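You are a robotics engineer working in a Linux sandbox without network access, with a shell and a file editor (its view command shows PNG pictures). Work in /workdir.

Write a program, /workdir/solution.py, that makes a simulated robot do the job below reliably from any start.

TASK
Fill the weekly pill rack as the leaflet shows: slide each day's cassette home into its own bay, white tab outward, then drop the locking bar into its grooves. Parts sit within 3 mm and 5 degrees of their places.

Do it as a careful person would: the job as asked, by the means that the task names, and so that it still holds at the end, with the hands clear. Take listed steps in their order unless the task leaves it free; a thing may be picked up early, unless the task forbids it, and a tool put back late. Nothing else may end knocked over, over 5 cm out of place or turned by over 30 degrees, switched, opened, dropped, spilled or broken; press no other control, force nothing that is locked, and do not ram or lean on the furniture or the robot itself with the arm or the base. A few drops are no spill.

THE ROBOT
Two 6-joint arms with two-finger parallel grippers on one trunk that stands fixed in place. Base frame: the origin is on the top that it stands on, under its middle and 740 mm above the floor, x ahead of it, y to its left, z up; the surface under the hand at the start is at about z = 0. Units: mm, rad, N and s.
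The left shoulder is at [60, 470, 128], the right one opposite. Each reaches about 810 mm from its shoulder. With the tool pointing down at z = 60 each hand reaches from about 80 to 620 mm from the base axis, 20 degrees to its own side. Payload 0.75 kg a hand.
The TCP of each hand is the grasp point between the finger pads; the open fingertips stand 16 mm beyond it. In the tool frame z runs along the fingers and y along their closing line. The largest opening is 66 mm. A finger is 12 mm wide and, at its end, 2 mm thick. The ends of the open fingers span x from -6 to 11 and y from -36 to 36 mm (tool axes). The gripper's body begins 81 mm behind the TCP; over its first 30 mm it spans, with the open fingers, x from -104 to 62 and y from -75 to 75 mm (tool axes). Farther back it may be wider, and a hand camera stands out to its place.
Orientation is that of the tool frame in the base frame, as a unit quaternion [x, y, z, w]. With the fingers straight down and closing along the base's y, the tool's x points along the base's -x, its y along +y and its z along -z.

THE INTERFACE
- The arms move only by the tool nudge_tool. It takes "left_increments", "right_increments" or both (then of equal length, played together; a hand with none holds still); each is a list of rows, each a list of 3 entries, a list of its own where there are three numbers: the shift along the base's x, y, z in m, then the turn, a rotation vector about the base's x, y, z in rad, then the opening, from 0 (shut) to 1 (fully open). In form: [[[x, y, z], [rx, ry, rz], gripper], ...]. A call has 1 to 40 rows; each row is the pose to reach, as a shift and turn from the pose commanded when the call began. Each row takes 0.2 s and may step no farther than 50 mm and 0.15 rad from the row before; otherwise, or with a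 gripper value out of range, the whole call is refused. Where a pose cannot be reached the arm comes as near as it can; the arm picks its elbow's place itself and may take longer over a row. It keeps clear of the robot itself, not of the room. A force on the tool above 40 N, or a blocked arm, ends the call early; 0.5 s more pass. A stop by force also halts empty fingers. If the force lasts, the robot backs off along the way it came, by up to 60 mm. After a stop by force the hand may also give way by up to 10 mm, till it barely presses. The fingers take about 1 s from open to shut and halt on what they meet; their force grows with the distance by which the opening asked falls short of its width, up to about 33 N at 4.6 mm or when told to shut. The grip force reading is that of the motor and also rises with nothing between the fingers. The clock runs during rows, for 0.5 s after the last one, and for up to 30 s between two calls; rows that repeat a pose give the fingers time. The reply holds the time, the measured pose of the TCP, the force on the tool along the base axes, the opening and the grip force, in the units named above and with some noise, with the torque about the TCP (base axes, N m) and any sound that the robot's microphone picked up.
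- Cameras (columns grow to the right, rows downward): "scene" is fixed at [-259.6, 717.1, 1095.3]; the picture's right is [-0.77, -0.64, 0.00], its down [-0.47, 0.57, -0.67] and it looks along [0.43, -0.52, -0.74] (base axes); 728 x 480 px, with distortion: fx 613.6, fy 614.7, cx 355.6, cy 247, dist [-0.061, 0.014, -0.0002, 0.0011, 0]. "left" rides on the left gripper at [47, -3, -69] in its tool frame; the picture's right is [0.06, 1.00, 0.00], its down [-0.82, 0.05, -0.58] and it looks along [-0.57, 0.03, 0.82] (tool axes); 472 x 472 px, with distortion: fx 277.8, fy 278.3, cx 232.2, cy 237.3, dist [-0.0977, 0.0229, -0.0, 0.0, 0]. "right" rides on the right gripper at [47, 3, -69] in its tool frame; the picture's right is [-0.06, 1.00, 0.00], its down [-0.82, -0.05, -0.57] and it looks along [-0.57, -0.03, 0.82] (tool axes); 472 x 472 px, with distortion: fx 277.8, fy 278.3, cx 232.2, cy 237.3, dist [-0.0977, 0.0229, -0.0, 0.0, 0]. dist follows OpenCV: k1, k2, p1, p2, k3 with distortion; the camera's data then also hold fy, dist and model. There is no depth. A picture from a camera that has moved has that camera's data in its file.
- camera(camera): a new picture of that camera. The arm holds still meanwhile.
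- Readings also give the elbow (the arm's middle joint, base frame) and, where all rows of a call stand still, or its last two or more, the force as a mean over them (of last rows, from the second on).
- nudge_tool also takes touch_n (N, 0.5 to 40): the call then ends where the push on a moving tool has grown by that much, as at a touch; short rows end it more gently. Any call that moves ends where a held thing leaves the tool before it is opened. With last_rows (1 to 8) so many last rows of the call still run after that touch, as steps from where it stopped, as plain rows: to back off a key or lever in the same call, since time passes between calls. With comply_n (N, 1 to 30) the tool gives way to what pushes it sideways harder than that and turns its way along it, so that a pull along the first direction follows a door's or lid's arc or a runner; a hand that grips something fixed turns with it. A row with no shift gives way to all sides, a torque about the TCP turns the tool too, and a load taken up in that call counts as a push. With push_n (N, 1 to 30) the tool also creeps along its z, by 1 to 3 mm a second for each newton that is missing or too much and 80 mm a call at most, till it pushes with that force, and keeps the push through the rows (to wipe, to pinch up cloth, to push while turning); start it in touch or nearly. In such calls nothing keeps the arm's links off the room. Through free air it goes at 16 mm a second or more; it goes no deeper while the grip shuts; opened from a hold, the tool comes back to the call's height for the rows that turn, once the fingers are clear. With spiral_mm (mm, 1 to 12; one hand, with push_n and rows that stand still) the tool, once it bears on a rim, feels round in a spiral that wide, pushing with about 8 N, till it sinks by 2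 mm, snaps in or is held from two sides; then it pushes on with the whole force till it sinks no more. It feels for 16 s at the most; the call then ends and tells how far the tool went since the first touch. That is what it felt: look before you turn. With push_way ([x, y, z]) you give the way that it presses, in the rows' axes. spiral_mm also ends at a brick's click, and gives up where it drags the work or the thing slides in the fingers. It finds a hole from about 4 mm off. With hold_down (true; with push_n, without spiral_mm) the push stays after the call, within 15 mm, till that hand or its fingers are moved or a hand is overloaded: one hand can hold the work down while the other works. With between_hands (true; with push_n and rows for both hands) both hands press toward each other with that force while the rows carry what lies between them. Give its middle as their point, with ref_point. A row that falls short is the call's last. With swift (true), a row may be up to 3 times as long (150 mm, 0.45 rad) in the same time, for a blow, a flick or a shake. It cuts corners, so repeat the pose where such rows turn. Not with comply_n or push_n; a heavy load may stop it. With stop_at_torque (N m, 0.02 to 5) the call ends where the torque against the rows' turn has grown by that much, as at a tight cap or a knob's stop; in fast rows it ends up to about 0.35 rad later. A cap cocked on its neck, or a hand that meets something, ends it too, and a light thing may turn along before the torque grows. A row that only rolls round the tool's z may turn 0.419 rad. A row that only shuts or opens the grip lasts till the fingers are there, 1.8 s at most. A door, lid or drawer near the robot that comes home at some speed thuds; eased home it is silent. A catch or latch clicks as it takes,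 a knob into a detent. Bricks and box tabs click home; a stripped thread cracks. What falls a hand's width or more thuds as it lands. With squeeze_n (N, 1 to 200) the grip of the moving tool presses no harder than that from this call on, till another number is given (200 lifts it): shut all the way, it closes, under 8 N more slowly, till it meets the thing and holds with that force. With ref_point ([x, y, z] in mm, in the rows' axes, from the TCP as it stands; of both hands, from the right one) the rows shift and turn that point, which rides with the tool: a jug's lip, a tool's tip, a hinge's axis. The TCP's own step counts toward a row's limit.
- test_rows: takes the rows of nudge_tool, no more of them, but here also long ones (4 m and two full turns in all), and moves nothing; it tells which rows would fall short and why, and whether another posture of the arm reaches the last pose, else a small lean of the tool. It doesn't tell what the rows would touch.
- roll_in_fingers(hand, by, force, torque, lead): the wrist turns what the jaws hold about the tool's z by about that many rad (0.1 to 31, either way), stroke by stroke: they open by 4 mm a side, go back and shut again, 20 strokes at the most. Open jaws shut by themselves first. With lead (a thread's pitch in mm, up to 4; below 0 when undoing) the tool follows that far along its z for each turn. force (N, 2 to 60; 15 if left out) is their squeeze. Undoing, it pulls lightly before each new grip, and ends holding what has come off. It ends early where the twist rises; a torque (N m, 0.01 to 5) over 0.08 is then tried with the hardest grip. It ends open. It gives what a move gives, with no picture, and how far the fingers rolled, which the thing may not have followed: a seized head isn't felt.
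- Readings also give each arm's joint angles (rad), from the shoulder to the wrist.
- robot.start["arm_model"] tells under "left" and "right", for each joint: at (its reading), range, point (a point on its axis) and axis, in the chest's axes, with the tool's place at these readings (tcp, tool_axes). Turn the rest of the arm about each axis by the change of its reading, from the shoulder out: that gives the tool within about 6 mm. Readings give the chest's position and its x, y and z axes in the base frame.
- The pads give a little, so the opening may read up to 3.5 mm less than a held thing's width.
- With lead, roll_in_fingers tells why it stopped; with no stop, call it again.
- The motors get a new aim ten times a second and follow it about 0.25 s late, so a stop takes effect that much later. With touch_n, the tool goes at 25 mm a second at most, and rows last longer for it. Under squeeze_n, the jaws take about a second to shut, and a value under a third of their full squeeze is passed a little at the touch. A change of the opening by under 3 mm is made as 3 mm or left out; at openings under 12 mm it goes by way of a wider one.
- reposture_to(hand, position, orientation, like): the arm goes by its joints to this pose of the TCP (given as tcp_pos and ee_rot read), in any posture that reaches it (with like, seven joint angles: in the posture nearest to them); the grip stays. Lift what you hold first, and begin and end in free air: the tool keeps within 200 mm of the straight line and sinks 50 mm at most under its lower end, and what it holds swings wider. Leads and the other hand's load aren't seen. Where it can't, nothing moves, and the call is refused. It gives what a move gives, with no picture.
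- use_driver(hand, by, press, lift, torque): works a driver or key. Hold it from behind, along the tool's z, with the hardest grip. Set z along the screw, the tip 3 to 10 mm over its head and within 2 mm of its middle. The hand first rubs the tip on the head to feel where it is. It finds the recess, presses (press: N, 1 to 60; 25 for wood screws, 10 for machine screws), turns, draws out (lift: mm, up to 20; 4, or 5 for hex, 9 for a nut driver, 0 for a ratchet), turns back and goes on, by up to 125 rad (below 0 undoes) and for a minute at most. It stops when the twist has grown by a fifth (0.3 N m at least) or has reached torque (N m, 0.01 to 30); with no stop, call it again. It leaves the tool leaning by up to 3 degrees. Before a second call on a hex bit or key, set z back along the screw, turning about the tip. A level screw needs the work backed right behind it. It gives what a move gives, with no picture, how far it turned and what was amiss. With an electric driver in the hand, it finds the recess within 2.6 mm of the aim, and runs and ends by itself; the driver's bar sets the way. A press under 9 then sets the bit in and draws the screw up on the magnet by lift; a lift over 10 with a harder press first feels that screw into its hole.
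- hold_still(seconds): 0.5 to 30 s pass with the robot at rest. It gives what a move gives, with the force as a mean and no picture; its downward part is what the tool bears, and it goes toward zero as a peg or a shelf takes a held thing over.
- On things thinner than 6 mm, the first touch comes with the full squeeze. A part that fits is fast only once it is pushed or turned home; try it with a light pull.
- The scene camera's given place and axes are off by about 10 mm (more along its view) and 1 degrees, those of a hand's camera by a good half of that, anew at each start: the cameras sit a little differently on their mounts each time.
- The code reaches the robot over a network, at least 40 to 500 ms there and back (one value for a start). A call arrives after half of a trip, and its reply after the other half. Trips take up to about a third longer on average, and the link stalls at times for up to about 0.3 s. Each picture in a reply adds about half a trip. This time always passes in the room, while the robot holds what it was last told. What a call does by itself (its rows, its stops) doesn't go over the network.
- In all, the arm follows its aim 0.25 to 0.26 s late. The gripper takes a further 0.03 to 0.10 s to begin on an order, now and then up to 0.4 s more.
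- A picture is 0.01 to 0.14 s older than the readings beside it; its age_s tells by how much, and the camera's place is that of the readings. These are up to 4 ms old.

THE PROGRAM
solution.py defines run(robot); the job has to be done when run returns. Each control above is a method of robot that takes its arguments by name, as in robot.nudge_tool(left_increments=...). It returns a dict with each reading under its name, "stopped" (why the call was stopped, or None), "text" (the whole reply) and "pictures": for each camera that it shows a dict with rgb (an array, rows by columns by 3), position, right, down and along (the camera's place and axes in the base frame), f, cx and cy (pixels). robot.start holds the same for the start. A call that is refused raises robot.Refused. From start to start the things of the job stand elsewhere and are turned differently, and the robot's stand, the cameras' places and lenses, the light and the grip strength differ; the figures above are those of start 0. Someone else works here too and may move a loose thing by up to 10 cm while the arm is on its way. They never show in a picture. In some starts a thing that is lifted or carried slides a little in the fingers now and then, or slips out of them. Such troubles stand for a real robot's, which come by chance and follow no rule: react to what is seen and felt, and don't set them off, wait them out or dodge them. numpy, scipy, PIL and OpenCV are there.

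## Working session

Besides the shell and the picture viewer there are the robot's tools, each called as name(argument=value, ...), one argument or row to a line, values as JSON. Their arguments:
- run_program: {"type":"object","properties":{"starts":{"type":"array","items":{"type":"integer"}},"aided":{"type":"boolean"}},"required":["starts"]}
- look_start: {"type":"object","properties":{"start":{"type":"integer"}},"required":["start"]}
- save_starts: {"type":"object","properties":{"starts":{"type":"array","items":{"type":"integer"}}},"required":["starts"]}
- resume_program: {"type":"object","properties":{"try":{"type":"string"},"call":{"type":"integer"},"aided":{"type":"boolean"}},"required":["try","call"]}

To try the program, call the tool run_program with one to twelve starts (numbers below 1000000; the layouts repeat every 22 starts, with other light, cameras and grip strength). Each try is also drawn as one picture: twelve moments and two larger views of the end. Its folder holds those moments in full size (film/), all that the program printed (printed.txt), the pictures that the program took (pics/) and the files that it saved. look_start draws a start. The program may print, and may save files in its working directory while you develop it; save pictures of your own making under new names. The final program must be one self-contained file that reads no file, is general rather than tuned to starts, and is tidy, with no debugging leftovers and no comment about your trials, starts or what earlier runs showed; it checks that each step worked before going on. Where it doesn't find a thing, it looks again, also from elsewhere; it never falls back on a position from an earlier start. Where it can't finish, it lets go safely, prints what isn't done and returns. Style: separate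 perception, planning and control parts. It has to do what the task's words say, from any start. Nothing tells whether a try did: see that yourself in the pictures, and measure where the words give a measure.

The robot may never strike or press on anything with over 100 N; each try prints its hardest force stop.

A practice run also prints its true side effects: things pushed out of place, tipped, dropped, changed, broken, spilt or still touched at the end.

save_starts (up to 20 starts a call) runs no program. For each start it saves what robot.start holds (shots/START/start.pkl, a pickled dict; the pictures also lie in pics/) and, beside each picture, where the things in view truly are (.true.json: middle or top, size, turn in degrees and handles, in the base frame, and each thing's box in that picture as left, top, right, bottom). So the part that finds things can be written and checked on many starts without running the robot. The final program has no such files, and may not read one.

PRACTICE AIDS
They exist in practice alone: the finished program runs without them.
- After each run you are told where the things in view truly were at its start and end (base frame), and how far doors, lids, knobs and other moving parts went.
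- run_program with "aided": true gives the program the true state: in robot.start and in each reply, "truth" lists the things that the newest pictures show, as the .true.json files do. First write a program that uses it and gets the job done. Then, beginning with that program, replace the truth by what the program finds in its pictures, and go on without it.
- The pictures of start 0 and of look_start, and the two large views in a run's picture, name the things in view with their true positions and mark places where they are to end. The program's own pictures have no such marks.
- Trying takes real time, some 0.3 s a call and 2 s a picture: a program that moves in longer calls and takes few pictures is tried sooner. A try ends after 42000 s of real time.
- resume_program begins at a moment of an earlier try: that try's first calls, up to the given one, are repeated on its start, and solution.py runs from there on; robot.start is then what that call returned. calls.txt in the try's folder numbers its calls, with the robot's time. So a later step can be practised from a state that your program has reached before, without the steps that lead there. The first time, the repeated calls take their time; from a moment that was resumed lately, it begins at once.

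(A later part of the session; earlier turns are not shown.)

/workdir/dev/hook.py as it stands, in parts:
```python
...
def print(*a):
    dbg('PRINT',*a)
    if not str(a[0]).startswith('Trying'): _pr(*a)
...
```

View /workdir/v/a.png

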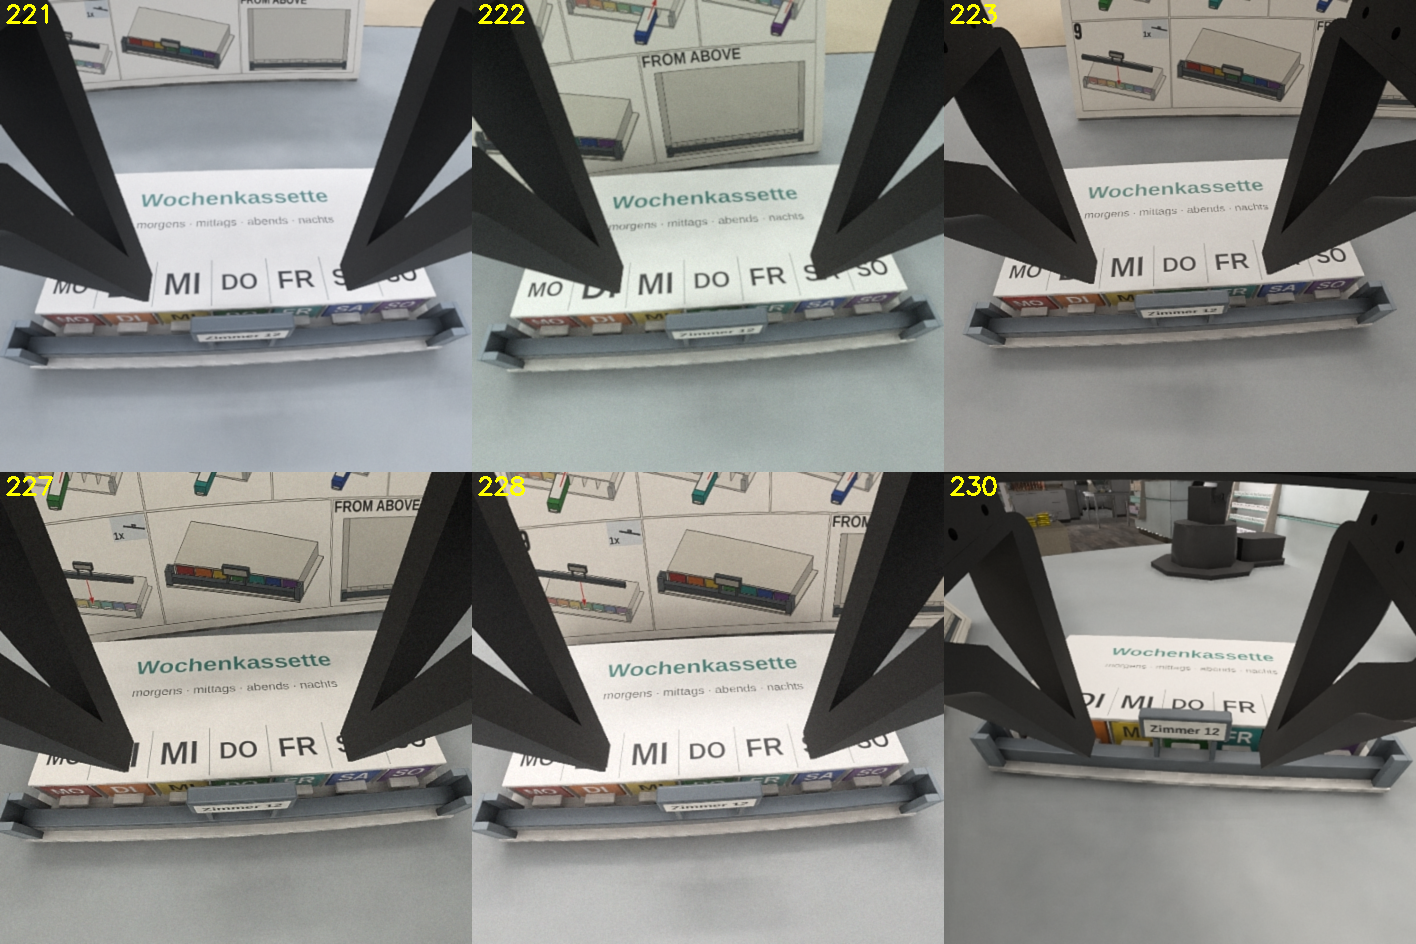

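```bash
cd /workdir && python - <<'E'
import glob,cv2,numpy as np
f=sorted(glob.glob('runs/033_start230/pics/*.png'))
T=[]
for k in (-2,-4,-8):
    im=cv2.imread(f[k])[::-1,::-1].copy(); cv2.putText(im,f[k].split('/')[-1],(5,22),0,0.7,(0,255,255),2); T.append(im)
cv2.imwrite('v/a.png',np.hstack(T)); print([x.split('/')[-1] for x in f[-18:]])
E
```

```text
['362_left.png', '364_left.png', '366_left.png', '368_left.png', '370_left.png', '372_left.png', '374_left.png', '377_left.png', '384_left.png', '391_left.png', '397_left.png', '404_left.png', '409_left.png', '411_left.png', '416_left.png', '419_right.png', '431_right.png', '434_left.png']
```

View /workdir/v/a.png

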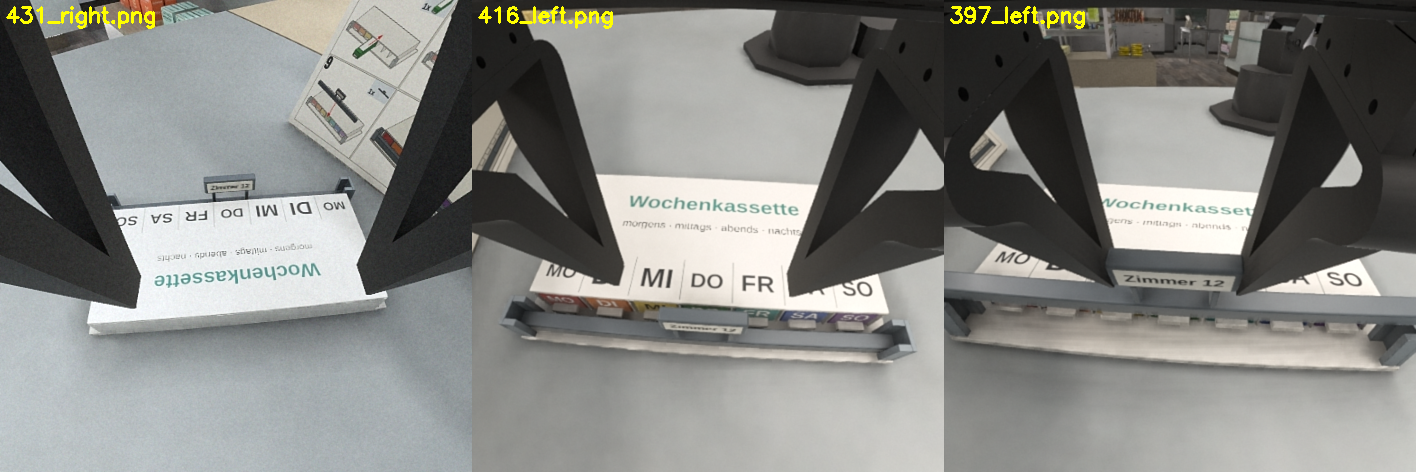

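run_program(
  starts=[231,232,233,234,235,236,237,238,239,240,241],
)

```text
start 231: the program ran to its end; ended at 845 s after 346 calls; force stops 0; side effects: none; picture: runs/034_start231/film.png
truly, at the start (base frame, mm): weekly pill rack middle [295.0, -144.0, 16.0], turned -163.0 degrees; monday pill cassette middle [114.0, -327.0, 11.0], turned -100.0 degrees; tuesday pill cassette middle [234.0, 277.0, 11.0], turned 52.0 degrees; wednesday pill cassette middle [277.0, -310.0, 11.0], turned 87.0 degrees; thursday pill cassette middle [213.0, 78.0, 11.0], turned 17.0 degrees; friday pill cassette middle [486.0, -433.0, 11.0], turned 132.0 degrees; saturday pill cassette middle [327.0, 79.0, 11.0], turned -146.0 degrees; sunday pill cassette middle [397.0, -344.0, 11.0], turned 4.0 degrees; locking bar middle [406.0, 106.0, 22.0], turned -84.0 degrees; leaflet middle [577.0, -11.0, 133.0], turned -92.0 degrees
truly, at the end (base frame, mm): weekly pill rack middle [294.0, -162.0, 16.0], turned -162.0 degrees; monday pill cassette middle [388.0, -140.0, 17.0], turned -162.0 degrees; tuesday pill cassette middle [358.0, -150.0, 17.0], turned -162.0 degrees; wednesday pill cassette middle [327.0, -160.0, 17.0], turned -162.0 degrees; thursday pill cassette middle [296.0, -170.0, 17.0], turned -162.0 degrees; friday pill cassette middle [266.0, -179.0, 17.0], turned -162.0 degrees; saturday pill cassette middle [235.0, -189.0, 17.0], turned -162.0 degrees; sunday pill cassette middle [205.0, -199.0, 17.0], turned -162.0 degrees; locking bar middle [277.0, -110.0, 28.0], turned -162.0 degrees
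The rack is filled and locked.

start 232: the program ran to its end; ended at 832 s after 360 calls; force stops 0; side effects: none; picture: runs/034_start232/film.png
truly, at the start (base frame, mm): weekly pill rack middle [383.0, -153.0, 16.0], turned -89.0 degrees; monday pill cassette middle [84.0, -294.0, 11.0], turned -93.0 degrees; tuesday pill cassette middle [107.0, 109.0, 11.0], turned -157.0 degrees; wednesday pill cassette middle [234.0, -151.0, 11.0], turned 69.0 degrees; thursday pill cassette middle [194.0, -33.0, 11.0], turned 28.0 degrees; friday pill cassette middle [398.0, -486.0, 11.0], turned -92.0 degrees; saturday pill cassette middle [426.0, 149.0, 11.0], turned 169.0 degrees; sunday pill cassette middle [427.0, -407.0, 11.0], turned -112.0 degrees; locking bar middle [317.0, 198.0, 22.0], turned -94.0 degrees; leaflet middle [596.0, -93.0, 133.0], turned -96.0 degrees
truly, at the end (base frame, mm): weekly pill rack middle [394.0, -148.0, 16.0], turned -89.0 degrees; friday pill cassette middle [402.0, -180.0, 17.0], turned -89.0 degrees; saturday pill cassette middle [403.0, -211.0, 17.0], turned -89.0 degrees; sunday pill cassette middle [404.0, -244.0, 17.0], turned -89.0 degrees; locking bar middle [339.0, -149.0, 28.0], turned -89.0 degrees
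The rack is filled and locked.

start 233: the program ran to its end; ended at 1295 s after 500 calls; force stops 0; side effects: none; picture: runs/034_start233/film.png
truly, at the start (base frame, mm): weekly pill rack middle [279.0, -45.0, 16.0], turned 134.0 degrees; monday pill cassette middle [284.0, -321.0, 11.0], turned 112.0 degrees; tuesday pill cassette middle [187.0, 243.0, 11.0], turned -10.0 degrees; wednesday pill cassette middle [167.0, -233.0, 11.0], turned -103.0 degrees; thursday pill cassette middle [563.0, 242.0, 11.0], turned -12.0 degrees; friday pill cassette middle [354.0, -482.0, 11.0], turned 162.0 degrees; saturday pill cassette middle [311.0, 201.0, 11.0], turned -79.0 degrees; sunday pill cassette middle [466.0, -385.0, 11.0], turned -113.0 degrees; locking bar middle [414.0, 274.0, 22.0], turned -90.0 degrees; leaflet middle [565.0, -60.0, 133.0], turned -82.0 degrees
truly, at the end (base frame, mm): weekly pill rack middle [267.0, -47.0, 16.0], turned 136.0 degrees; monday pill cassette middle [331.0, -120.0, 17.0], turned 136.0 degrees; tuesday pill cassette middle [308.0, -97.0, 17.0], turned 136.0 degrees; wednesday pill cassette middle [285.0, -75.0, 17.0], turned 136.0 degrees; thursday pill cassette middle [262.0, -53.0, 17.0], turned 136.0 degrees; friday pill cassette middle [239.0, -30.0, 17.0], turned 136.0 degrees; saturday pill cassette middle [216.0, -7.0, 17.0], turned 136.0 degrees; sunday pill cassette middle [193.0, 15.0, 17.0], turned 136.0 degrees; locking bar middle [306.0, -7.0, 28.0], turned 136.0 degrees
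Trying again: the Tuesday is not where it was.
Trying again: the Sunday has to be approached anew.
The rack is filled and locked.

start 234: the program ran to its end; ended at 895 s after 400 calls; force stops 0; side effects: none; picture: runs/034_start234/film.png
truly, at the start (base frame, mm): weekly pill rack middle [410.0, -99.0, 16.0], turned -93.0 degrees; monday pill cassette middle [351.0, -456.0, 11.0], turned -144.0 degrees; tuesday pill cassette middle [197.0, 9.0, 11.0], turned -165.0 degrees; wednesday pill cassette middle [238.0, -301.0, 11.0], turned 76.0 degrees; thursday pill cassette middle [296.0, -3.0, 11.0], turned -5.0 degrees; friday pill cassette middle [189.0, -126.0, 11.0], turned 39.0 degrees; saturday pill cassette middle [207.0, 214.0, 11.0], turned -49.0 degrees; sunday pill cassette middle [456.0, -306.0, 11.0], turned 118.0 degrees; locking bar middle [388.0, 227.0, 22.0], turned -110.0 degrees; leaflet middle [616.0, -1.0, 133.0], turned -93.0 degrees
truly, at the end (base frame, mm): weekly pill rack middle [427.0, -95.0, 16.0], turned -90.0 degrees; monday pill cassette middle [434.0, 2.0, 17.0], turned -90.0 degrees; tuesday pill cassette middle [434.0, -30.0, 17.0], turned -90.0 degrees; wednesday pill cassette middle [434.0, -63.0, 17.0], turned -90.0 degrees; thursday pill cassette middle [435.0, -95.0, 17.0], turned -90.0 degrees; friday pill cassette middle [435.0, -127.0, 17.0], turned -90.0 degrees; saturday pill cassette middle [435.0, -159.0, 17.0], turned -90.0 degrees; locking bar middle [372.0, -95.0, 28.0], turned -90.0 degrees
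Trying again: the Monday slipped out of the fingers.
The rack is filled and locked.

start 235: the program ran to its end; ended at 1298 s after 549 calls; force stops 0; side effects: none; picture: runs/034_start235/film.png
truly, at the start (base frame, mm): weekly pill rack middle [366.0, -175.0, 16.0], turned 90.0 degrees; monday pill cassette middle [292.0, -403.0, 11.0], turned -108.0 degrees; tuesday pill cassette middle [510.0, 232.0, 11.0], turned -38.0 degrees; wednesday pill cassette middle [161.0, -160.0, 11.0], turned -103.0 degrees; thursday pill cassette middle [177.0, 41.0, 11.0], turned 54.0 degrees; friday pill cassette middle [250.0, -512.0, 11.0], turned -53.0 degrees; saturday pill cassette middle [131.0, 169.0, 11.0], turned -51.0 degrees; sunday pill cassette middle [435.0, -406.0, 11.0], turned -171.0 degrees; locking bar middle [390.0, 145.0, 22.0], turned -82.0 degrees; leaflet middle [613.0, -82.0, 133.0], turned -90.0 degrees
truly, at the end (base frame, mm): weekly pill rack middle [353.0, -173.0, 16.0], turned 84.0 degrees; locking bar middle [407.0, -179.0, 28.0], turned 84.0 degrees
Trying again: the Tuesday has to be approached anew.
The rack is filled and locked.

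start 236: the program ran to its end; ended at 1034 s after 417 calls; force stops 0; side effects: none; picture: runs/034_start236/film.png
truly, at the start (base frame, mm): weekly pill rack middle [387.0, -81.0, 16.0], turned -87.0 degrees; monday pill cassette middle [208.0, -235.0, 11.0], turned -49.0 degrees; tuesday pill cassette middle [109.0, 189.0, 11.0], turned -168.0 degrees; wednesday pill cassette middle [425.0, -258.0, 11.0], turned -96.0 degrees; thursday pill cassette middle [183.0, -96.0, 11.0], turned 95.0 degrees; friday pill cassette middle [490.0, -93.0, 11.0], turned 2.0 degrees; saturday pill cassette middle [213.0, 98.0, 11.0], turned 41.0 degrees; sunday pill cassette middle [361.0, -353.0, 11.0], turned 95.0 degrees; locking bar middle [442.0, 204.0, 22.0], turned -93.0 degrees; leaflet middle [628.0, -87.0, 133.0], turned -89.0 degrees
truly, at the end (base frame, mm): weekly pill rack middle [400.0, -80.0, 16.0], turned -86.0 degrees; monday pill cassette middle [400.0, 16.0, 17.0], turned -86.0 degrees; tuesday pill cassette middle [403.0, -16.0, 17.0], turned -86.0 degrees; thursday pill cassette middle [407.0, -80.0, 17.0], turned -86.0 degrees; friday pill cassette middle [409.0, -112.0, 17.0], turned -86.0 degrees; saturday pill cassette middle [412.0, -143.0, 17.0], turned -86.0 degrees; sunday pill cassette middle [414.0, -176.0, 17.0], turned -86.0 degrees; locking bar middle [344.0, -84.0, 28.0], turned -86.0 degrees
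Trying again: the Wednesday slipped out of the fingers.
Trying again: the Friday slipped out of the fingers.
Trying again: the Friday slipped out of the fingers.
Trying again: the Saturday has to be approached anew.
The rack is filled and locked.

start 237: the program ran to its end; ended at 939 s after 423 calls; force stops 0; side effects: none; picture: runs/034_start237/film.png
truly, at the start (base frame, mm): weekly pill rack middle [373.0, -89.0, 16.0], turned -88.0 degrees; monday pill cassette middle [179.0, -284.0, 11.0], turned -82.0 degrees; tuesday pill cassette middle [215.0, -31.0, 11.0], turned -46.0 degrees; wednesday pill cassette middle [231.0, -178.0, 11.0], turned 149.0 degrees; thursday pill cassette middle [203.0, 254.0, 11.0], turned 120.0 degrees; friday pill cassette middle [222.0, -453.0, 11.0], turned -114.0 degrees; saturday pill cassette middle [556.0, 212.0, 11.0], turned -155.0 degrees; sunday pill cassette middle [346.0, -287.0, 11.0], turned -59.0 degrees; locking bar middle [351.0, 223.0, 22.0], turned -101.0 degrees; leaflet middle [615.0, -114.0, 133.0], turned -92.0 degrees
truly, at the end (base frame, mm): weekly pill rack middle [383.0, -88.0, 16.0], turned -87.0 degrees; monday pill cassette middle [386.0, 9.0, 17.0], turned -87.0 degrees; tuesday pill cassette middle [388.0, -23.0, 17.0], turned -87.0 degrees; wednesday pill cassette middle [389.0, -55.0, 17.0], turned -87.0 degrees; saturday pill cassette middle [394.0, -151.0, 17.0], turned -87.0 degrees; sunday pill cassette middle [396.0, -184.0, 17.0], turned -87.0 degrees; locking bar middle [328.0, -91.0, 28.0], turned -87.0 degrees
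The rack is filled and locked.

start 238: the program ran to its end; ended at 877 s after 340 calls; force stops 0; side effects: none; picture: runs/034_start238/film.png
truly, at the start (base frame, mm): weekly pill rack middle [382.0, -30.0, 16.0], turned -92.0 degrees; monday pill cassette middle [196.0, -73.0, 11.0], turned 79.0 degrees; tuesday pill cassette middle [225.0, 25.0, 11.0], turned 2.0 degrees; wednesday pill cassette middle [233.0, -189.0, 11.0], turned 62.0 degrees; thursday pill cassette middle [183.0, 157.0, 11.0], turned -83.0 degrees; friday pill cassette middle [248.0, -343.0, 11.0], turned -105.0 degrees; saturday pill cassette middle [313.0, 247.0, 11.0], turned 129.0 degrees; sunday pill cassette middle [422.0, -410.0, 11.0], turned -21.0 degrees; locking bar middle [424.0, 256.0, 22.0], turned -95.0 degrees; leaflet middle [621.0, -93.0, 133.0], turned -88.0 degrees
truly, at the end (base frame, mm): weekly pill rack middle [391.0, -30.0, 16.0], turned -93.0 degrees; monday pill cassette middle [404.0, 66.0, 17.0], turned -93.0 degrees; tuesday pill cassette middle [402.0, 34.0, 17.0], turned -93.0 degrees; wednesday pill cassette middle [401.0, 2.0, 17.0], turned -93.0 degrees; thursday pill cassette middle [399.0, -31.0, 17.0], turned -93.0 degrees; friday pill cassette middle [398.0, -62.0, 17.0], turned -93.0 degrees; saturday pill cassette middle [396.0, -95.0, 17.0], turned -93.0 degrees; sunday pill cassette middle [394.0, -127.0, 17.0], turned -93.0 degrees; locking bar middle [336.0, -28.0, 28.0], turned -93.0 degrees
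The rack is filled and locked.

start 239: the program ran to its end; ended at 838 s after 359 calls; force stops 0; side effects: none; picture: runs/034_start239/film.png
truly, at the start (base frame, mm): weekly pill rack middle [391.0, -86.0, 16.0], turned -93.0 degrees; monday pill cassette middle [257.0, -178.0, 11.0], turned 174.0 degrees; tuesday pill cassette middle [229.0, 217.0, 11.0], turned -120.0 degrees; wednesday pill cassette middle [279.0, -324.0, 11.0], turned 59.0 degrees; thursday pill cassette middle [135.0, -175.0, 11.0], turned -6.0 degrees; friday pill cassette middle [216.0, -476.0, 11.0], turned -121.0 degrees; saturday pill cassette middle [158.0, 69.0, 11.0], turned 129.0 degrees; sunday pill cassette middle [400.0, -336.0, 11.0], turned 132.0 degrees; locking bar middle [372.0, 221.0, 22.0], turned -71.0 degrees; leaflet middle [615.0, -98.0, 133.0], turned -91.0 degrees
truly, at the end (base frame, mm): weekly pill rack middle [401.0, -83.0, 16.0], turned -92.0 degrees; monday pill cassette middle [411.0, 14.0, 17.0], turned -92.0 degrees; tuesday pill cassette middle [410.0, -18.0, 17.0], turned -92.0 degrees; thursday pill cassette middle [408.0, -83.0, 17.0], turned -92.0 degrees; friday pill cassette middle [407.0, -115.0, 17.0], turned -92.0 degrees; saturday pill cassette middle [407.0, -147.0, 17.0], turned -92.0 degrees; sunday pill cassette middle [406.0, -179.0, 17.0], turned -92.0 degrees; locking bar middle [345.0, -81.0, 28.0], turned -92.0 degrees
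Trying again: the Saturday slipped out of the fingers.
The rack is filled and locked.

start 240: the program ran to its end; ended at 890 s after 392 calls; force stops 0; side effects: none; picture: runs/034_start240/film.png
truly, at the start (base frame, mm): weekly pill rack middle [393.0, -155.0, 16.0], turned -89.0 degrees; monday pill cassette middle [239.0, -178.0, 11.0], turned 147.0 degrees; tuesday pill cassette middle [227.0, -39.0, 11.0], turned -132.0 degrees; wednesday pill cassette middle [227.0, -357.0, 11.0], turned 96.0 degrees; thursday pill cassette middle [335.0, 79.0, 11.0], turned -2.0 degrees; friday pill cassette middle [308.0, -535.0, 11.0], turned 129.0 degrees; saturday pill cassette middle [128.0, 100.0, 11.0], turned -59.0 degrees; sunday pill cassette middle [458.0, -400.0, 11.0], turned -94.0 degrees; locking bar middle [439.0, 201.0, 22.0], turned -110.0 degrees; leaflet middle [612.0, -21.0, 133.0], turned -89.0 degrees
truly, at the end (base frame, mm): weekly pill rack middle [404.0, -153.0, 16.0], turned -88.0 degrees; monday pill cassette middle [409.0, -57.0, 17.0], turned -88.0 degrees; tuesday pill cassette middle [410.0, -89.0, 17.0], turned -88.0 degrees; wednesday pill cassette middle [411.0, -121.0, 17.0], turned -88.0 degrees; thursday pill cassette middle [411.0, -153.0, 17.0], turned -88.0 degrees; friday pill cassette middle [412.0, -185.0, 17.0], turned -88.0 degrees; saturday pill cassette middle [413.0, -217.0, 17.0], turned -88.0 degrees; sunday pill cassette middle [414.0, -250.0, 17.0], turned -88.0 degrees; locking bar middle [348.0, -155.0, 28.0], turned -88.0 degrees
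Trying again: the locking bar does not show in its place.
The rack is filled and locked.

start 241: the program ran to its end; ended at 905 s after 405 calls; force stops 0; side effects: none; picture: runs/034_start241/film.png
truly, at the start (base frame, mm): weekly pill rack middle [347.0, -96.0, 16.0], turned -99.0 degrees; monday pill cassette middle [330.0, -374.0, 11.0], turned 66.0 degrees; tuesday pill cassette middle [226.0, 258.0, 11.0], turned -86.0 degrees; wednesday pill cassette middle [193.0, -43.0, 11.0], turned -8.0 degrees; thursday pill cassette middle [535.0, 242.0, 11.0], turned -29.0 degrees; friday pill cassette middle [498.0, -367.0, 11.0], turned -20.0 degrees; saturday pill cassette middle [188.0, 155.0, 11.0], turned 118.0 degrees; sunday pill cassette middle [117.0, -223.0, 11.0], turned -58.0 degrees; locking bar middle [398.0, 271.0, 22.0], turned -90.0 degrees; leaflet middle [581.0, -63.0, 133.0], turned -88.0 degrees
truly, at the end (base frame, mm): weekly pill rack middle [359.0, -96.0, 16.0], turned -97.0 degrees; monday pill cassette middle [378.0, -1.0, 17.0], turned -97.0 degrees; tuesday pill cassette middle [374.0, -33.0, 17.0], turned -97.0 degrees; locking bar middle [303.0, -90.0, 28.0], turned -97.0 degrees
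Trying again: the Wednesday slipped out of the fingers.
The rack is filled and locked.
```

```bash
cd /workdir; python - <<'E'
import glob,cv2,numpy as np
T=[]
for s,k in ((232,-1),(234,-1),(235,-1),(236,-1),(237,-1),(239,-1),(241,-1)):
    f=sorted(glob.glob('runs/034_start%d/pics/*.png'%s))
    im=cv2.imread(f[k])[::-1,::-1][190:420].copy(); cv2.putText(im,str(s),(5,22),0,0.7,(0,255,255),2); T.append(im)
T+=[0*T[0]]*2
cv2.imwrite('v/a.png',np.vstack([np.hstack(T[i:i+3]) for i in (0,3,6)]))
for s in (235,240): print([x.split('/')[-1][:-4] for x in sorted(glob.glob('runs/034_start%d/pics/*.png'%s))[-30:]])
E
tail -90 runs/034_start240/calls.txt | cut -c1-60 | head -5
```

```text
['486_right', '490_left', '499_left', '504_left', '507_right', '515_right', '522_right', '528_right', '534_right', '536_right', '538_right', '542_right', '543_right', '544_right', '545_right', '547_right', '554_right', '556_right', '557_right', '558_right', '560_right', '568_right', '573_right', '574_right', '580_right', '582_right', '588_right', '591_right', '600_right', '602_right']
['325_right', '327_right', '336_right', '339_right', '341_right', '343_right', '345_right', '347_right', '349_right', '351_right', '354_left', '362_left', '367_left', '370_right', '380_right', '387_right', '393_right', '396_right', '398_right', '403_right', '406_right', '408_right', '410_right', '412_right', '414_right', '424_right', '428_right', '432_right', '434_right', '439_right']
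303 707.1 s camera
304 710.9 s nudge_tool
305 711.0 s camera
306 714.8 s nudge_tool
307 714.9 s camera
```

View /workdir/v/a.png

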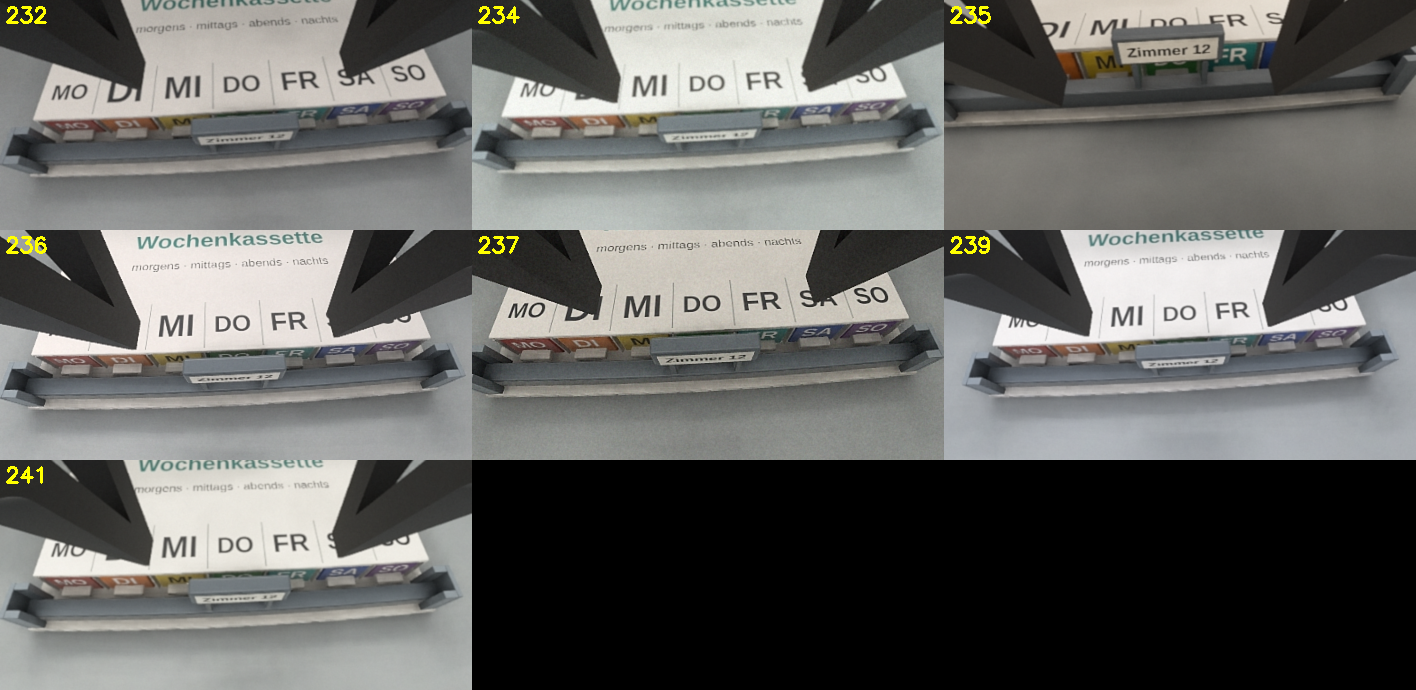

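```bash
cd /workdir && python - <<'E'
import glob,cv2,numpy as np
T=[]
for s,k in ((235,'573'),(240,'396'),(240,'398'),(240,'403'),(240,'406'),(240,'410'),(240,'414'),(240,'424'),(240,'439')):
    f=glob.glob('runs/034_start%d/pics/%s_*.png'%(s,k))[0]
    im=cv2.imread(f)[::-1,::-1][170:420].copy(); cv2.putText(im,'%d %s'%(s,k),(5,22),0,0.7,(0,255,255),2); T.append(im)
cv2.imwrite('v/a.png',np.vstack([np.hstack(T[i:i+3]) for i in (0,3,6)]))
E
```

```text
(no output)
```

View /workdir/v/a.png

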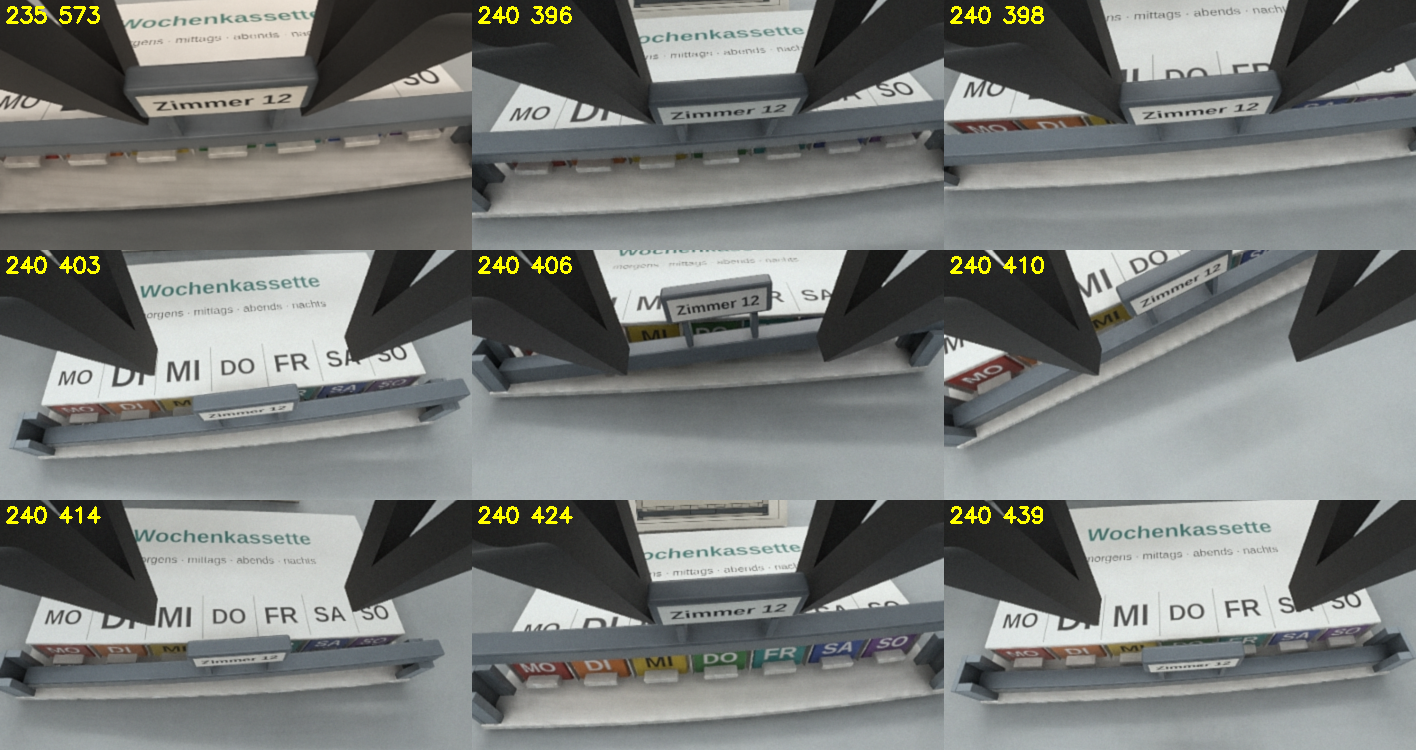

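run_program(
  starts=[99991,99993,99995,99999,100000,100003,100005,100006,100025,100027],
)

```text
start 99991: the program ran to its end; ended at 901 s after 385 calls; force stops 0; side effects: none; picture: runs/035_start99991/film.png
truly, at the start (base frame, mm): weekly pill rack middle [255.0, -124.0, 16.0], turned -96.0 degrees; monday pill cassette middle [444.0, -27.0, 11.0], turned 132.0 degrees; tuesday pill cassette middle [185.0, 275.0, 11.0], turned -53.0 degrees; wednesday pill cassette middle [173.0, -328.0, 11.0], turned -177.0 degrees; thursday pill cassette middle [309.0, 44.0, 11.0], turned 88.0 degrees; friday pill cassette middle [288.0, -345.0, 11.0], turned -90.0 degrees; saturday pill cassette middle [340.0, 134.0, 11.0], turned -145.0 degrees; sunday pill cassette middle [456.0, -282.0, 11.0], turned -175.0 degrees; locking bar middle [446.0, 155.0, 22.0], turned -102.0 degrees; leaflet middle [624.0, -116.0, 133.0], turned -92.0 degrees
truly, at the end (base frame, mm): weekly pill rack middle [264.0, -125.0, 16.0], turned -95.0 degrees; monday pill cassette middle [279.0, -29.0, 17.0], turned -94.0 degrees; tuesday pill cassette middle [277.0, -62.0, 17.0], turned -94.0 degrees; wednesday pill cassette middle [274.0, -94.0, 17.0], turned -94.0 degrees; thursday pill cassette middle [271.0, -126.0, 17.0], turned -95.0 degrees; friday pill cassette middle [269.0, -158.0, 17.0], turned -95.0 degrees; saturday pill cassette middle [267.0, -190.0, 17.0], turned -95.0 degrees; sunday pill cassette middle [264.0, -222.0, 17.0], turned -95.0 degrees; locking bar middle [209.0, -121.0, 28.0], turned -94.0 degrees
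The rack is filled and locked.

start 99993: the program ran to its end; ended at 858 s after 385 calls; force stops 0; side effects: none; picture: runs/035_start99993/film.png
truly, at the start (base frame, mm): weekly pill rack middle [338.0, -90.0, 16.0], turned -88.0 degrees; monday pill cassette middle [455.0, -75.0, 11.0], turned -4.0 degrees; tuesday pill cassette middle [271.0, 117.0, 11.0], turned 88.0 degrees; wednesday pill cassette middle [181.0, -208.0, 11.0], turned -11.0 degrees; thursday pill cassette middle [116.0, -56.0, 11.0], turned 101.0 degrees; friday pill cassette middle [271.0, -368.0, 11.0], turned -33.0 degrees; saturday pill cassette middle [562.0, 113.0, 11.0], turned -157.0 degrees; sunday pill cassette middle [430.0, -339.0, 11.0], turned 143.0 degrees; locking bar middle [356.0, 193.0, 22.0], turned -90.0 degrees; leaflet middle [623.0, -176.0, 133.0], turned -88.0 degrees
truly, at the end (base frame, mm): weekly pill rack middle [347.0, -87.0, 16.0], turned -87.0 degrees; monday pill cassette middle [349.0, 10.0, 17.0], turned -87.0 degrees; tuesday pill cassette middle [351.0, -22.0, 17.0], turned -86.0 degrees; thursday pill cassette middle [354.0, -86.0, 17.0], turned -87.0 degrees; friday pill cassette middle [356.0, -118.0, 17.0], turned -87.0 degrees; saturday pill cassette middle [358.0, -151.0, 17.0], turned -87.0 degrees; sunday pill cassette middle [360.0, -182.0, 17.0], turned -87.0 degrees; locking bar middle [291.0, -90.0, 28.0], turned -87.0 degrees; leaflet middle [623.0, -176.0, 133.0], turned -88.0 degrees
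Trying again: the Wednesday slipped out of the fingers.
The rack is filled and locked.

start 99995: the program ran to its end; ended at 909 s after 374 calls; force stops 0; side effects: none; picture: runs/035_start99995/film.png
truly, at the start (base frame, mm): weekly pill rack middle [284.0, -60.0, 16.0], turned 174.0 degrees; monday pill cassette middle [234.0, -397.0, 11.0], turned -100.0 degrees; tuesday pill cassette middle [179.0, 263.0, 11.0], turned 110.0 degrees; wednesday pill cassette middle [438.0, -449.0, 11.0], turned 76.0 degrees; thursday pill cassette middle [262.0, 73.0, 11.0], turned -92.0 degrees; friday pill cassette middle [312.0, -263.0, 11.0], turned -131.0 degrees; saturday pill cassette middle [248.0, 160.0, 11.0], turned 93.0 degrees; sunday pill cassette middle [559.0, -332.0, 11.0], turned -58.0 degrees; locking bar middle [358.0, 158.0, 22.0], turned -91.0 degrees; leaflet middle [565.0, -28.0, 133.0], turned -99.0 degrees
truly, at the end (base frame, mm): weekly pill rack middle [282.0, -76.0, 16.0], turned 174.0 degrees; monday pill cassette middle [378.0, -93.0, 17.0], turned 174.0 degrees; tuesday pill cassette middle [346.0, -90.0, 17.0], turned 174.0 degrees; wednesday pill cassette middle [314.0, -87.0, 17.0], turned 174.0 degrees; thursday pill cassette middle [282.0, -83.0, 17.0], turned 174.0 degrees; friday pill cassette middle [250.0, -80.0, 17.0], turned 174.0 degrees; saturday pill cassette middle [217.0, -77.0, 17.0], turned 174.0 degrees; sunday pill cassette middle [186.0, -74.0, 17.0], turned 174.0 degrees; locking bar middle [288.0, -20.0, 28.0], turned 174.0 degrees
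The rack is filled and locked.

start 99999: the program ran to its end; ended at 1186 s after 429 calls; force stops 0; side effects: none; picture: runs/035_start99999/film.png
truly, at the start (base frame, mm): weekly pill rack middle [343.0, -141.0, 16.0], turned 179.0 degrees; monday pill cassette middle [402.0, -397.0, 11.0], turned -104.0 degrees; tuesday pill cassette middle [314.0, 255.0, 11.0], turned -81.0 degrees; wednesday pill cassette middle [360.0, -565.0, 11.0], turned 8.0 degrees; thursday pill cassette middle [309.0, 25.0, 11.0], turned 155.0 degrees; friday pill cassette middle [198.0, -400.0, 11.0], turned -149.0 degrees; saturday pill cassette middle [167.0, 153.0, 11.0], turned 53.0 degrees; sunday pill cassette middle [325.0, -320.0, 11.0], turned 92.0 degrees; locking bar middle [447.0, 194.0, 22.0], turned -67.0 degrees; leaflet middle [598.0, -158.0, 133.0], turned -86.0 degrees
truly, at the end (base frame, mm): weekly pill rack middle [337.0, -154.0, 16.0], turned 174.0 degrees; monday pill cassette middle [432.0, -173.0, 17.0], turned 174.0 degrees; tuesday pill cassette middle [400.0, -169.0, 17.0], turned 174.0 degrees; thursday pill cassette middle [336.0, -162.0, 17.0], turned 174.0 degrees; friday pill cassette middle [305.0, -158.0, 17.0], turned 174.0 degrees; saturday pill cassette middle [273.0, -155.0, 17.0], turned 174.0 degrees; sunday pill cassette middle [240.0, -151.0, 17.0], turned 174.0 degrees; locking bar middle [343.0, -100.0, 28.0], turned 174.0 degrees; leaflet middle [598.0, -158.0, 133.0], turned -86.0 degrees
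The rack is filled and locked.

start 100000: the program ran to its end; ended at 1003 s after 443 calls; force stops 0; side effects: none; picture: runs/035_start100000/film.png
truly, at the start (base frame, mm): weekly pill rack middle [284.0, -86.0, 16.0], turned 142.0 degrees; monday pill cassette middle [229.0, -382.0, 11.0], turned -81.0 degrees; tuesday pill cassette middle [269.0, 123.0, 11.0], turned 144.0 degrees; wednesday pill cassette middle [191.0, -299.0, 11.0], turned 56.0 degrees; thursday pill cassette middle [445.0, 173.0, 11.0], turned -120.0 degrees; friday pill cassette middle [227.0, -522.0, 11.0], turned -125.0 degrees; saturday pill cassette middle [105.0, 138.0, 11.0], turned -92.0 degrees; sunday pill cassette middle [373.0, -396.0, 11.0], turned -45.0 degrees; locking bar middle [350.0, 189.0, 22.0], turned -92.0 degrees; leaflet middle [576.0, -144.0, 133.0], turned -91.0 degrees
truly, at the end (base frame, mm): weekly pill rack middle [301.0, -79.0, 16.0], turned 149.0 degrees; monday pill cassette middle [380.0, -135.0, 17.0], turned 149.0 degrees; tuesday pill cassette middle [353.0, -118.0, 17.0], turned 149.0 degrees; wednesday pill cassette middle [325.0, -102.0, 17.0], turned 149.0 degrees; thursday pill cassette middle [298.0, -85.0, 17.0], turned 149.0 degrees; friday pill cassette middle [270.0, -69.0, 17.0], turned 149.0 degrees; saturday pill cassette middle [243.0, -52.0, 17.0], turned 149.0 degrees; sunday pill cassette middle [215.0, -36.0, 17.0], turned 149.0 degrees; locking bar middle [330.0, -31.0, 28.0], turned 149.0 degrees; leaflet middle [576.0, -144.0, 133.0], turned -91.0 degrees
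Trying again: the Friday slipped out of the fingers.
Trying again: the Friday slipped out of the fingers.
The rack is filled and locked.

start 100003: the program ran to its end; ended at 1147 s after 444 calls; force stops 0; side effects: none; picture: runs/035_start100003/film.png
truly, at the start (base frame, mm): weekly pill rack middle [279.0, -45.0, 16.0], turned 134.0 degrees; monday pill cassette middle [284.0, -321.0, 11.0], turned 112.0 degrees; tuesday pill cassette middle [187.0, 243.0, 11.0], turned -10.0 degrees; wednesday pill cassette middle [167.0, -233.0, 11.0], turned -103.0 degrees; thursday pill cassette middle [563.0, 242.0, 11.0], turned -12.0 degrees; friday pill cassette middle [354.0, -482.0, 11.0], turned 162.0 degrees; saturday pill cassette middle [311.0, 201.0, 11.0], turned -79.0 degrees; sunday pill cassette middle [466.0, -385.0, 11.0], turned -113.0 degrees; locking bar middle [414.0, 274.0, 22.0], turned -90.0 degrees; leaflet middle [565.0, -60.0, 133.0], turned -82.0 degrees
truly, at the end (base frame, mm): weekly pill rack middle [255.0, -46.0, 16.0], turned 127.0 degrees; monday pill cassette middle [309.0, -127.0, 17.0], turned 127.0 degrees; tuesday pill cassette middle [289.0, -101.0, 17.0], turned 127.0 degrees; wednesday pill cassette middle [269.0, -76.0, 17.0], turned 127.0 degrees; thursday pill cassette middle [250.0, -50.0, 17.0], turned 127.0 degrees; friday pill cassette middle [230.0, -26.0, 17.0], turned 127.0 degrees; saturday pill cassette middle [210.0, 0.0, 17.0], turned 128.0 degrees; sunday pill cassette middle [191.0, 25.0, 17.0], turned 128.0 degrees; locking bar middle [300.0, -13.0, 28.0], turned 127.0 degrees
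Trying again: the Thursday has to be approached anew.
The rack is filled and locked.

start 100005: the program ran to its end; ended at 1101 s after 484 calls; force stops 0; side effects: none; picture: runs/035_start100005/film.png
truly, at the start (base frame, mm): weekly pill rack middle [366.0, -175.0, 16.0], turned 90.0 degrees; monday pill cassette middle [292.0, -403.0, 11.0], turned -108.0 degrees; tuesday pill cassette middle [510.0, 232.0, 11.0], turned -38.0 degrees; wednesday pill cassette middle [161.0, -160.0, 11.0], turned -103.0 degrees; thursday pill cassette middle [177.0, 41.0, 11.0], turned 54.0 degrees; friday pill cassette middle [250.0, -512.0, 11.0], turned -53.0 degrees; saturday pill cassette middle [131.0, 169.0, 11.0], turned -51.0 degrees; sunday pill cassette middle [435.0, -406.0, 11.0], turned -171.0 degrees; locking bar middle [390.0, 145.0, 22.0], turned -82.0 degrees; leaflet middle [613.0, -82.0, 133.0], turned -90.0 degrees
truly, at the end (base frame, mm): weekly pill rack middle [370.0, -176.0, 16.0], turned 88.0 degrees; locking bar middle [425.0, -179.0, 28.0], turned 88.0 degrees
Trying again: the Friday has to be approached anew.
The rack is filled and locked.

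start 100006: the program ran to its end; ended at 843 s after 371 calls; force stops 0; side effects: none; picture: runs/035_start100006/film.png
truly, at the start (base frame, mm): weekly pill rack middle [387.0, -81.0, 16.0], turned -87.0 degrees; monday pill cassette middle [208.0, -235.0, 11.0], turned -49.0 degrees; tuesday pill cassette middle [109.0, 189.0, 11.0], turned -168.0 degrees; wednesday pill cassette middle [425.0, -258.0, 11.0], turned -96.0 degrees; thursday pill cassette middle [183.0, -96.0, 11.0], turned 95.0 degrees; friday pill cassette middle [490.0, -93.0, 11.0], turned 2.0 degrees; saturday pill cassette middle [213.0, 98.0, 11.0], turned 41.0 degrees; sunday pill cassette middle [361.0, -353.0, 11.0], turned 95.0 degrees; locking bar middle [442.0, 204.0, 22.0], turned -93.0 degrees; leaflet middle [628.0, -87.0, 133.0], turned -89.0 degrees
truly, at the end (base frame, mm): weekly pill rack middle [398.0, -85.0, 16.0], turned -85.0 degrees; monday pill cassette middle [398.0, 12.0, 17.0], turned -85.0 degrees; tuesday pill cassette middle [401.0, -20.0, 17.0], turned -85.0 degrees; friday pill cassette middle [408.0, -116.0, 17.0], turned -85.0 degrees; saturday pill cassette middle [411.0, -148.0, 17.0], turned -85.0 degrees; sunday pill cassette middle [414.0, -180.0, 17.0], turned -85.0 degrees; locking bar middle [343.0, -89.0, 28.0], turned -85.0 degrees
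Trying again: the Tuesday is not where it was.
The rack is filled and locked.

start 100025: the program ran to its end; ended at 1243 s after 537 calls; force stops 0; side effects: none; picture: runs/035_start100025/film.png
truly, at the start (base frame, mm): weekly pill rack middle [279.0, -45.0, 16.0], turned 134.0 degrees; monday pill cassette middle [284.0, -321.0, 11.0], turned 112.0 degrees; tuesday pill cassette middle [187.0, 243.0, 11.0], turned -10.0 degrees; wednesday pill cassette middle [167.0, -233.0, 11.0], turned -103.0 degrees; thursday pill cassette middle [563.0, 242.0, 11.0], turned -12.0 degrees; friday pill cassette middle [354.0, -482.0, 11.0], turned 162.0 degrees; saturday pill cassette middle [311.0, 201.0, 11.0], turned -79.0 degrees; sunday pill cassette middle [466.0, -385.0, 11.0], turned -113.0 degrees; locking bar middle [414.0, 274.0, 22.0], turned -90.0 degrees; leaflet middle [565.0, -60.0, 133.0], turned -82.0 degrees
truly, at the end (base frame, mm): weekly pill rack middle [258.0, -62.0, 16.0], turned 128.0 degrees; tuesday pill cassette middle [292.0, -118.0, 17.0], turned 127.0 degrees; wednesday pill cassette middle [272.0, -92.0, 17.0], turned 128.0 degrees; thursday pill cassette middle [253.0, -66.0, 17.0], turned 127.0 degrees; friday pill cassette middle [233.0, -41.0, 17.0], turned 127.0 degrees; saturday pill cassette middle [213.0, -16.0, 17.0], turned 128.0 degrees; locking bar middle [302.0, -28.0, 28.0], turned 128.0 degrees
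Trying again: the Thursday slipped out of the fingers.
Trying again: the Thursday slipped out of the fingers.
Trying again: the fingers met something before a push.
Trying again: the fingers met something before a push.
The rack is filled and locked.

start 100027: the program ran to its end; ended at 1113 s after 488 calls; force stops 0; side effects: none; picture: runs/035_start100027/film.png
truly, at the start (base frame, mm): weekly pill rack middle [366.0, -175.0, 16.0], turned 90.0 degrees; monday pill cassette middle [292.0, -403.0, 11.0], turned -108.0 degrees; tuesday pill cassette middle [510.0, 231.0, 11.0], turned -38.0 degrees; wednesday pill cassette middle [161.0, -160.0, 11.0], turned -103.0 degrees; thursday pill cassette middle [177.0, 41.0, 11.0], turned 54.0 degrees; friday pill cassette middle [250.0, -512.0, 11.0], turned -53.0 degrees; saturday pill cassette middle [131.0, 169.0, 11.0], turned -51.0 degrees; sunday pill cassette middle [435.0, -407.0, 11.0], turned -171.0 degrees; locking bar middle [390.0, 145.0, 22.0], turned -82.0 degrees; leaflet middle [613.0, -82.0, 133.0], turned -90.0 degrees
truly, at the end (base frame, mm): weekly pill rack middle [371.0, -176.0, 16.0], turned 92.0 degrees; locking bar middle [426.0, -174.0, 28.0], turned 92.0 degrees
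The rack is filled and locked.
```

```bash
cd /workdir; python - <<'E'
import glob,cv2,numpy as np,json
T=[]
for s in (99993,99999,100005,100006,100025,100027):
    f=sorted(glob.glob('runs/035_start%d/pics/*.png'%s))
    best=None
    for x in f[-14:]:
        im=cv2.imread(x)[::-1,::-1][190:420]
        h,sa,v=cv2.split(cv2.cvtColor(im,cv2.COLOR_BGR2HSV)); h=h*2.0
        n=[int((((np.abs((h-c+180)%360-180))<16)&(sa>70)&(v>40)).sum()) for c in (2,273)]
        if min(n)>40: best=x
    best=best or f[-1]
    im=cv2.imread(best)[::-1,::-1][190:420].copy(); cv2.putText(im,'%d %s/%s'%(s,best.split('/')[-1][:3],f[-1].split('/')[-1][:3]),(5,22),0,0.7,(0,255,255),2); T.append(im)
cv2.imwrite('v/a.png',np.vstack([np.hstack(T[i:i+3]) for i in (0,3)]))
L=[l.split() for l in open('runs/035_start100025/calls.txt')]
print(''.join('C' if 'camera' in l else 'n' for l in L))
print(open(sorted(glob.glob('runs/035_start100025/pics/*.json'))[-1]).read()[:600])
E
```

```text
nCnCnCnCnCnCnnCnCnCnCnCnCnnCnCnCnnCnnnnnnnnnnCnCnnnnnnCnnnnCnCnnnnCnCnnnnnnnnnCnCnnnnnnnnCnnnCnnnnnnCnnnnCnnCnnnnnnnCnnnnnCnCnnnnCnCnnnnnnnnCnCnnnnnnnnnnCnnCnnnnnnnCnnnnCnCnnnnCnCnnnnnnnnCnCnnnnnnnnnCnnnCnnnnnnnnCnCnnCnCnCnCnCnCnnCnCnnnnnnCnnnnCnCnnnnnnnnCnCnnnnnnnnnCnnnnnnCnCnnnnnnCnnnnnCnnnnnCnnnnnCnCnnnnnnCnnnnnCnnnnnCnCnnnnCnCnnnnCnCnnnnCnCnnnnnnnnnnCnnCnnnnnnnnCnnnnCnCnnnnCnnCnnnnnnnnnnCnCnnnnnnnCnnnCnCnnnnCnCnnnnnnnnCnnCnnnnnnnCnnCnCnnnnCnnCnnnnnnnnCnnnCnCnCnCnCnnnCnCnCnnnnnnCnnnnnnCnnnnnCnnnnnCnnnnnCnCnnnnCnCnnCnnnnnnnnCnCnn
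{"position": [383.3, 33.7, 128.5], "right": [0.5755, -0.8178, -0.0087], "down": [-0.5326, -0.3828, 0.7549], "along": [-0.6206, -0.4298, -0.6558], "f": 277.8, "cx": 232.2, "cy": 237.3, "fy": 278.3, "dist": [-0.0977, 0.0229, -0.0, 0.0, 0], "model": "radial", "age_s": 0.065}
```

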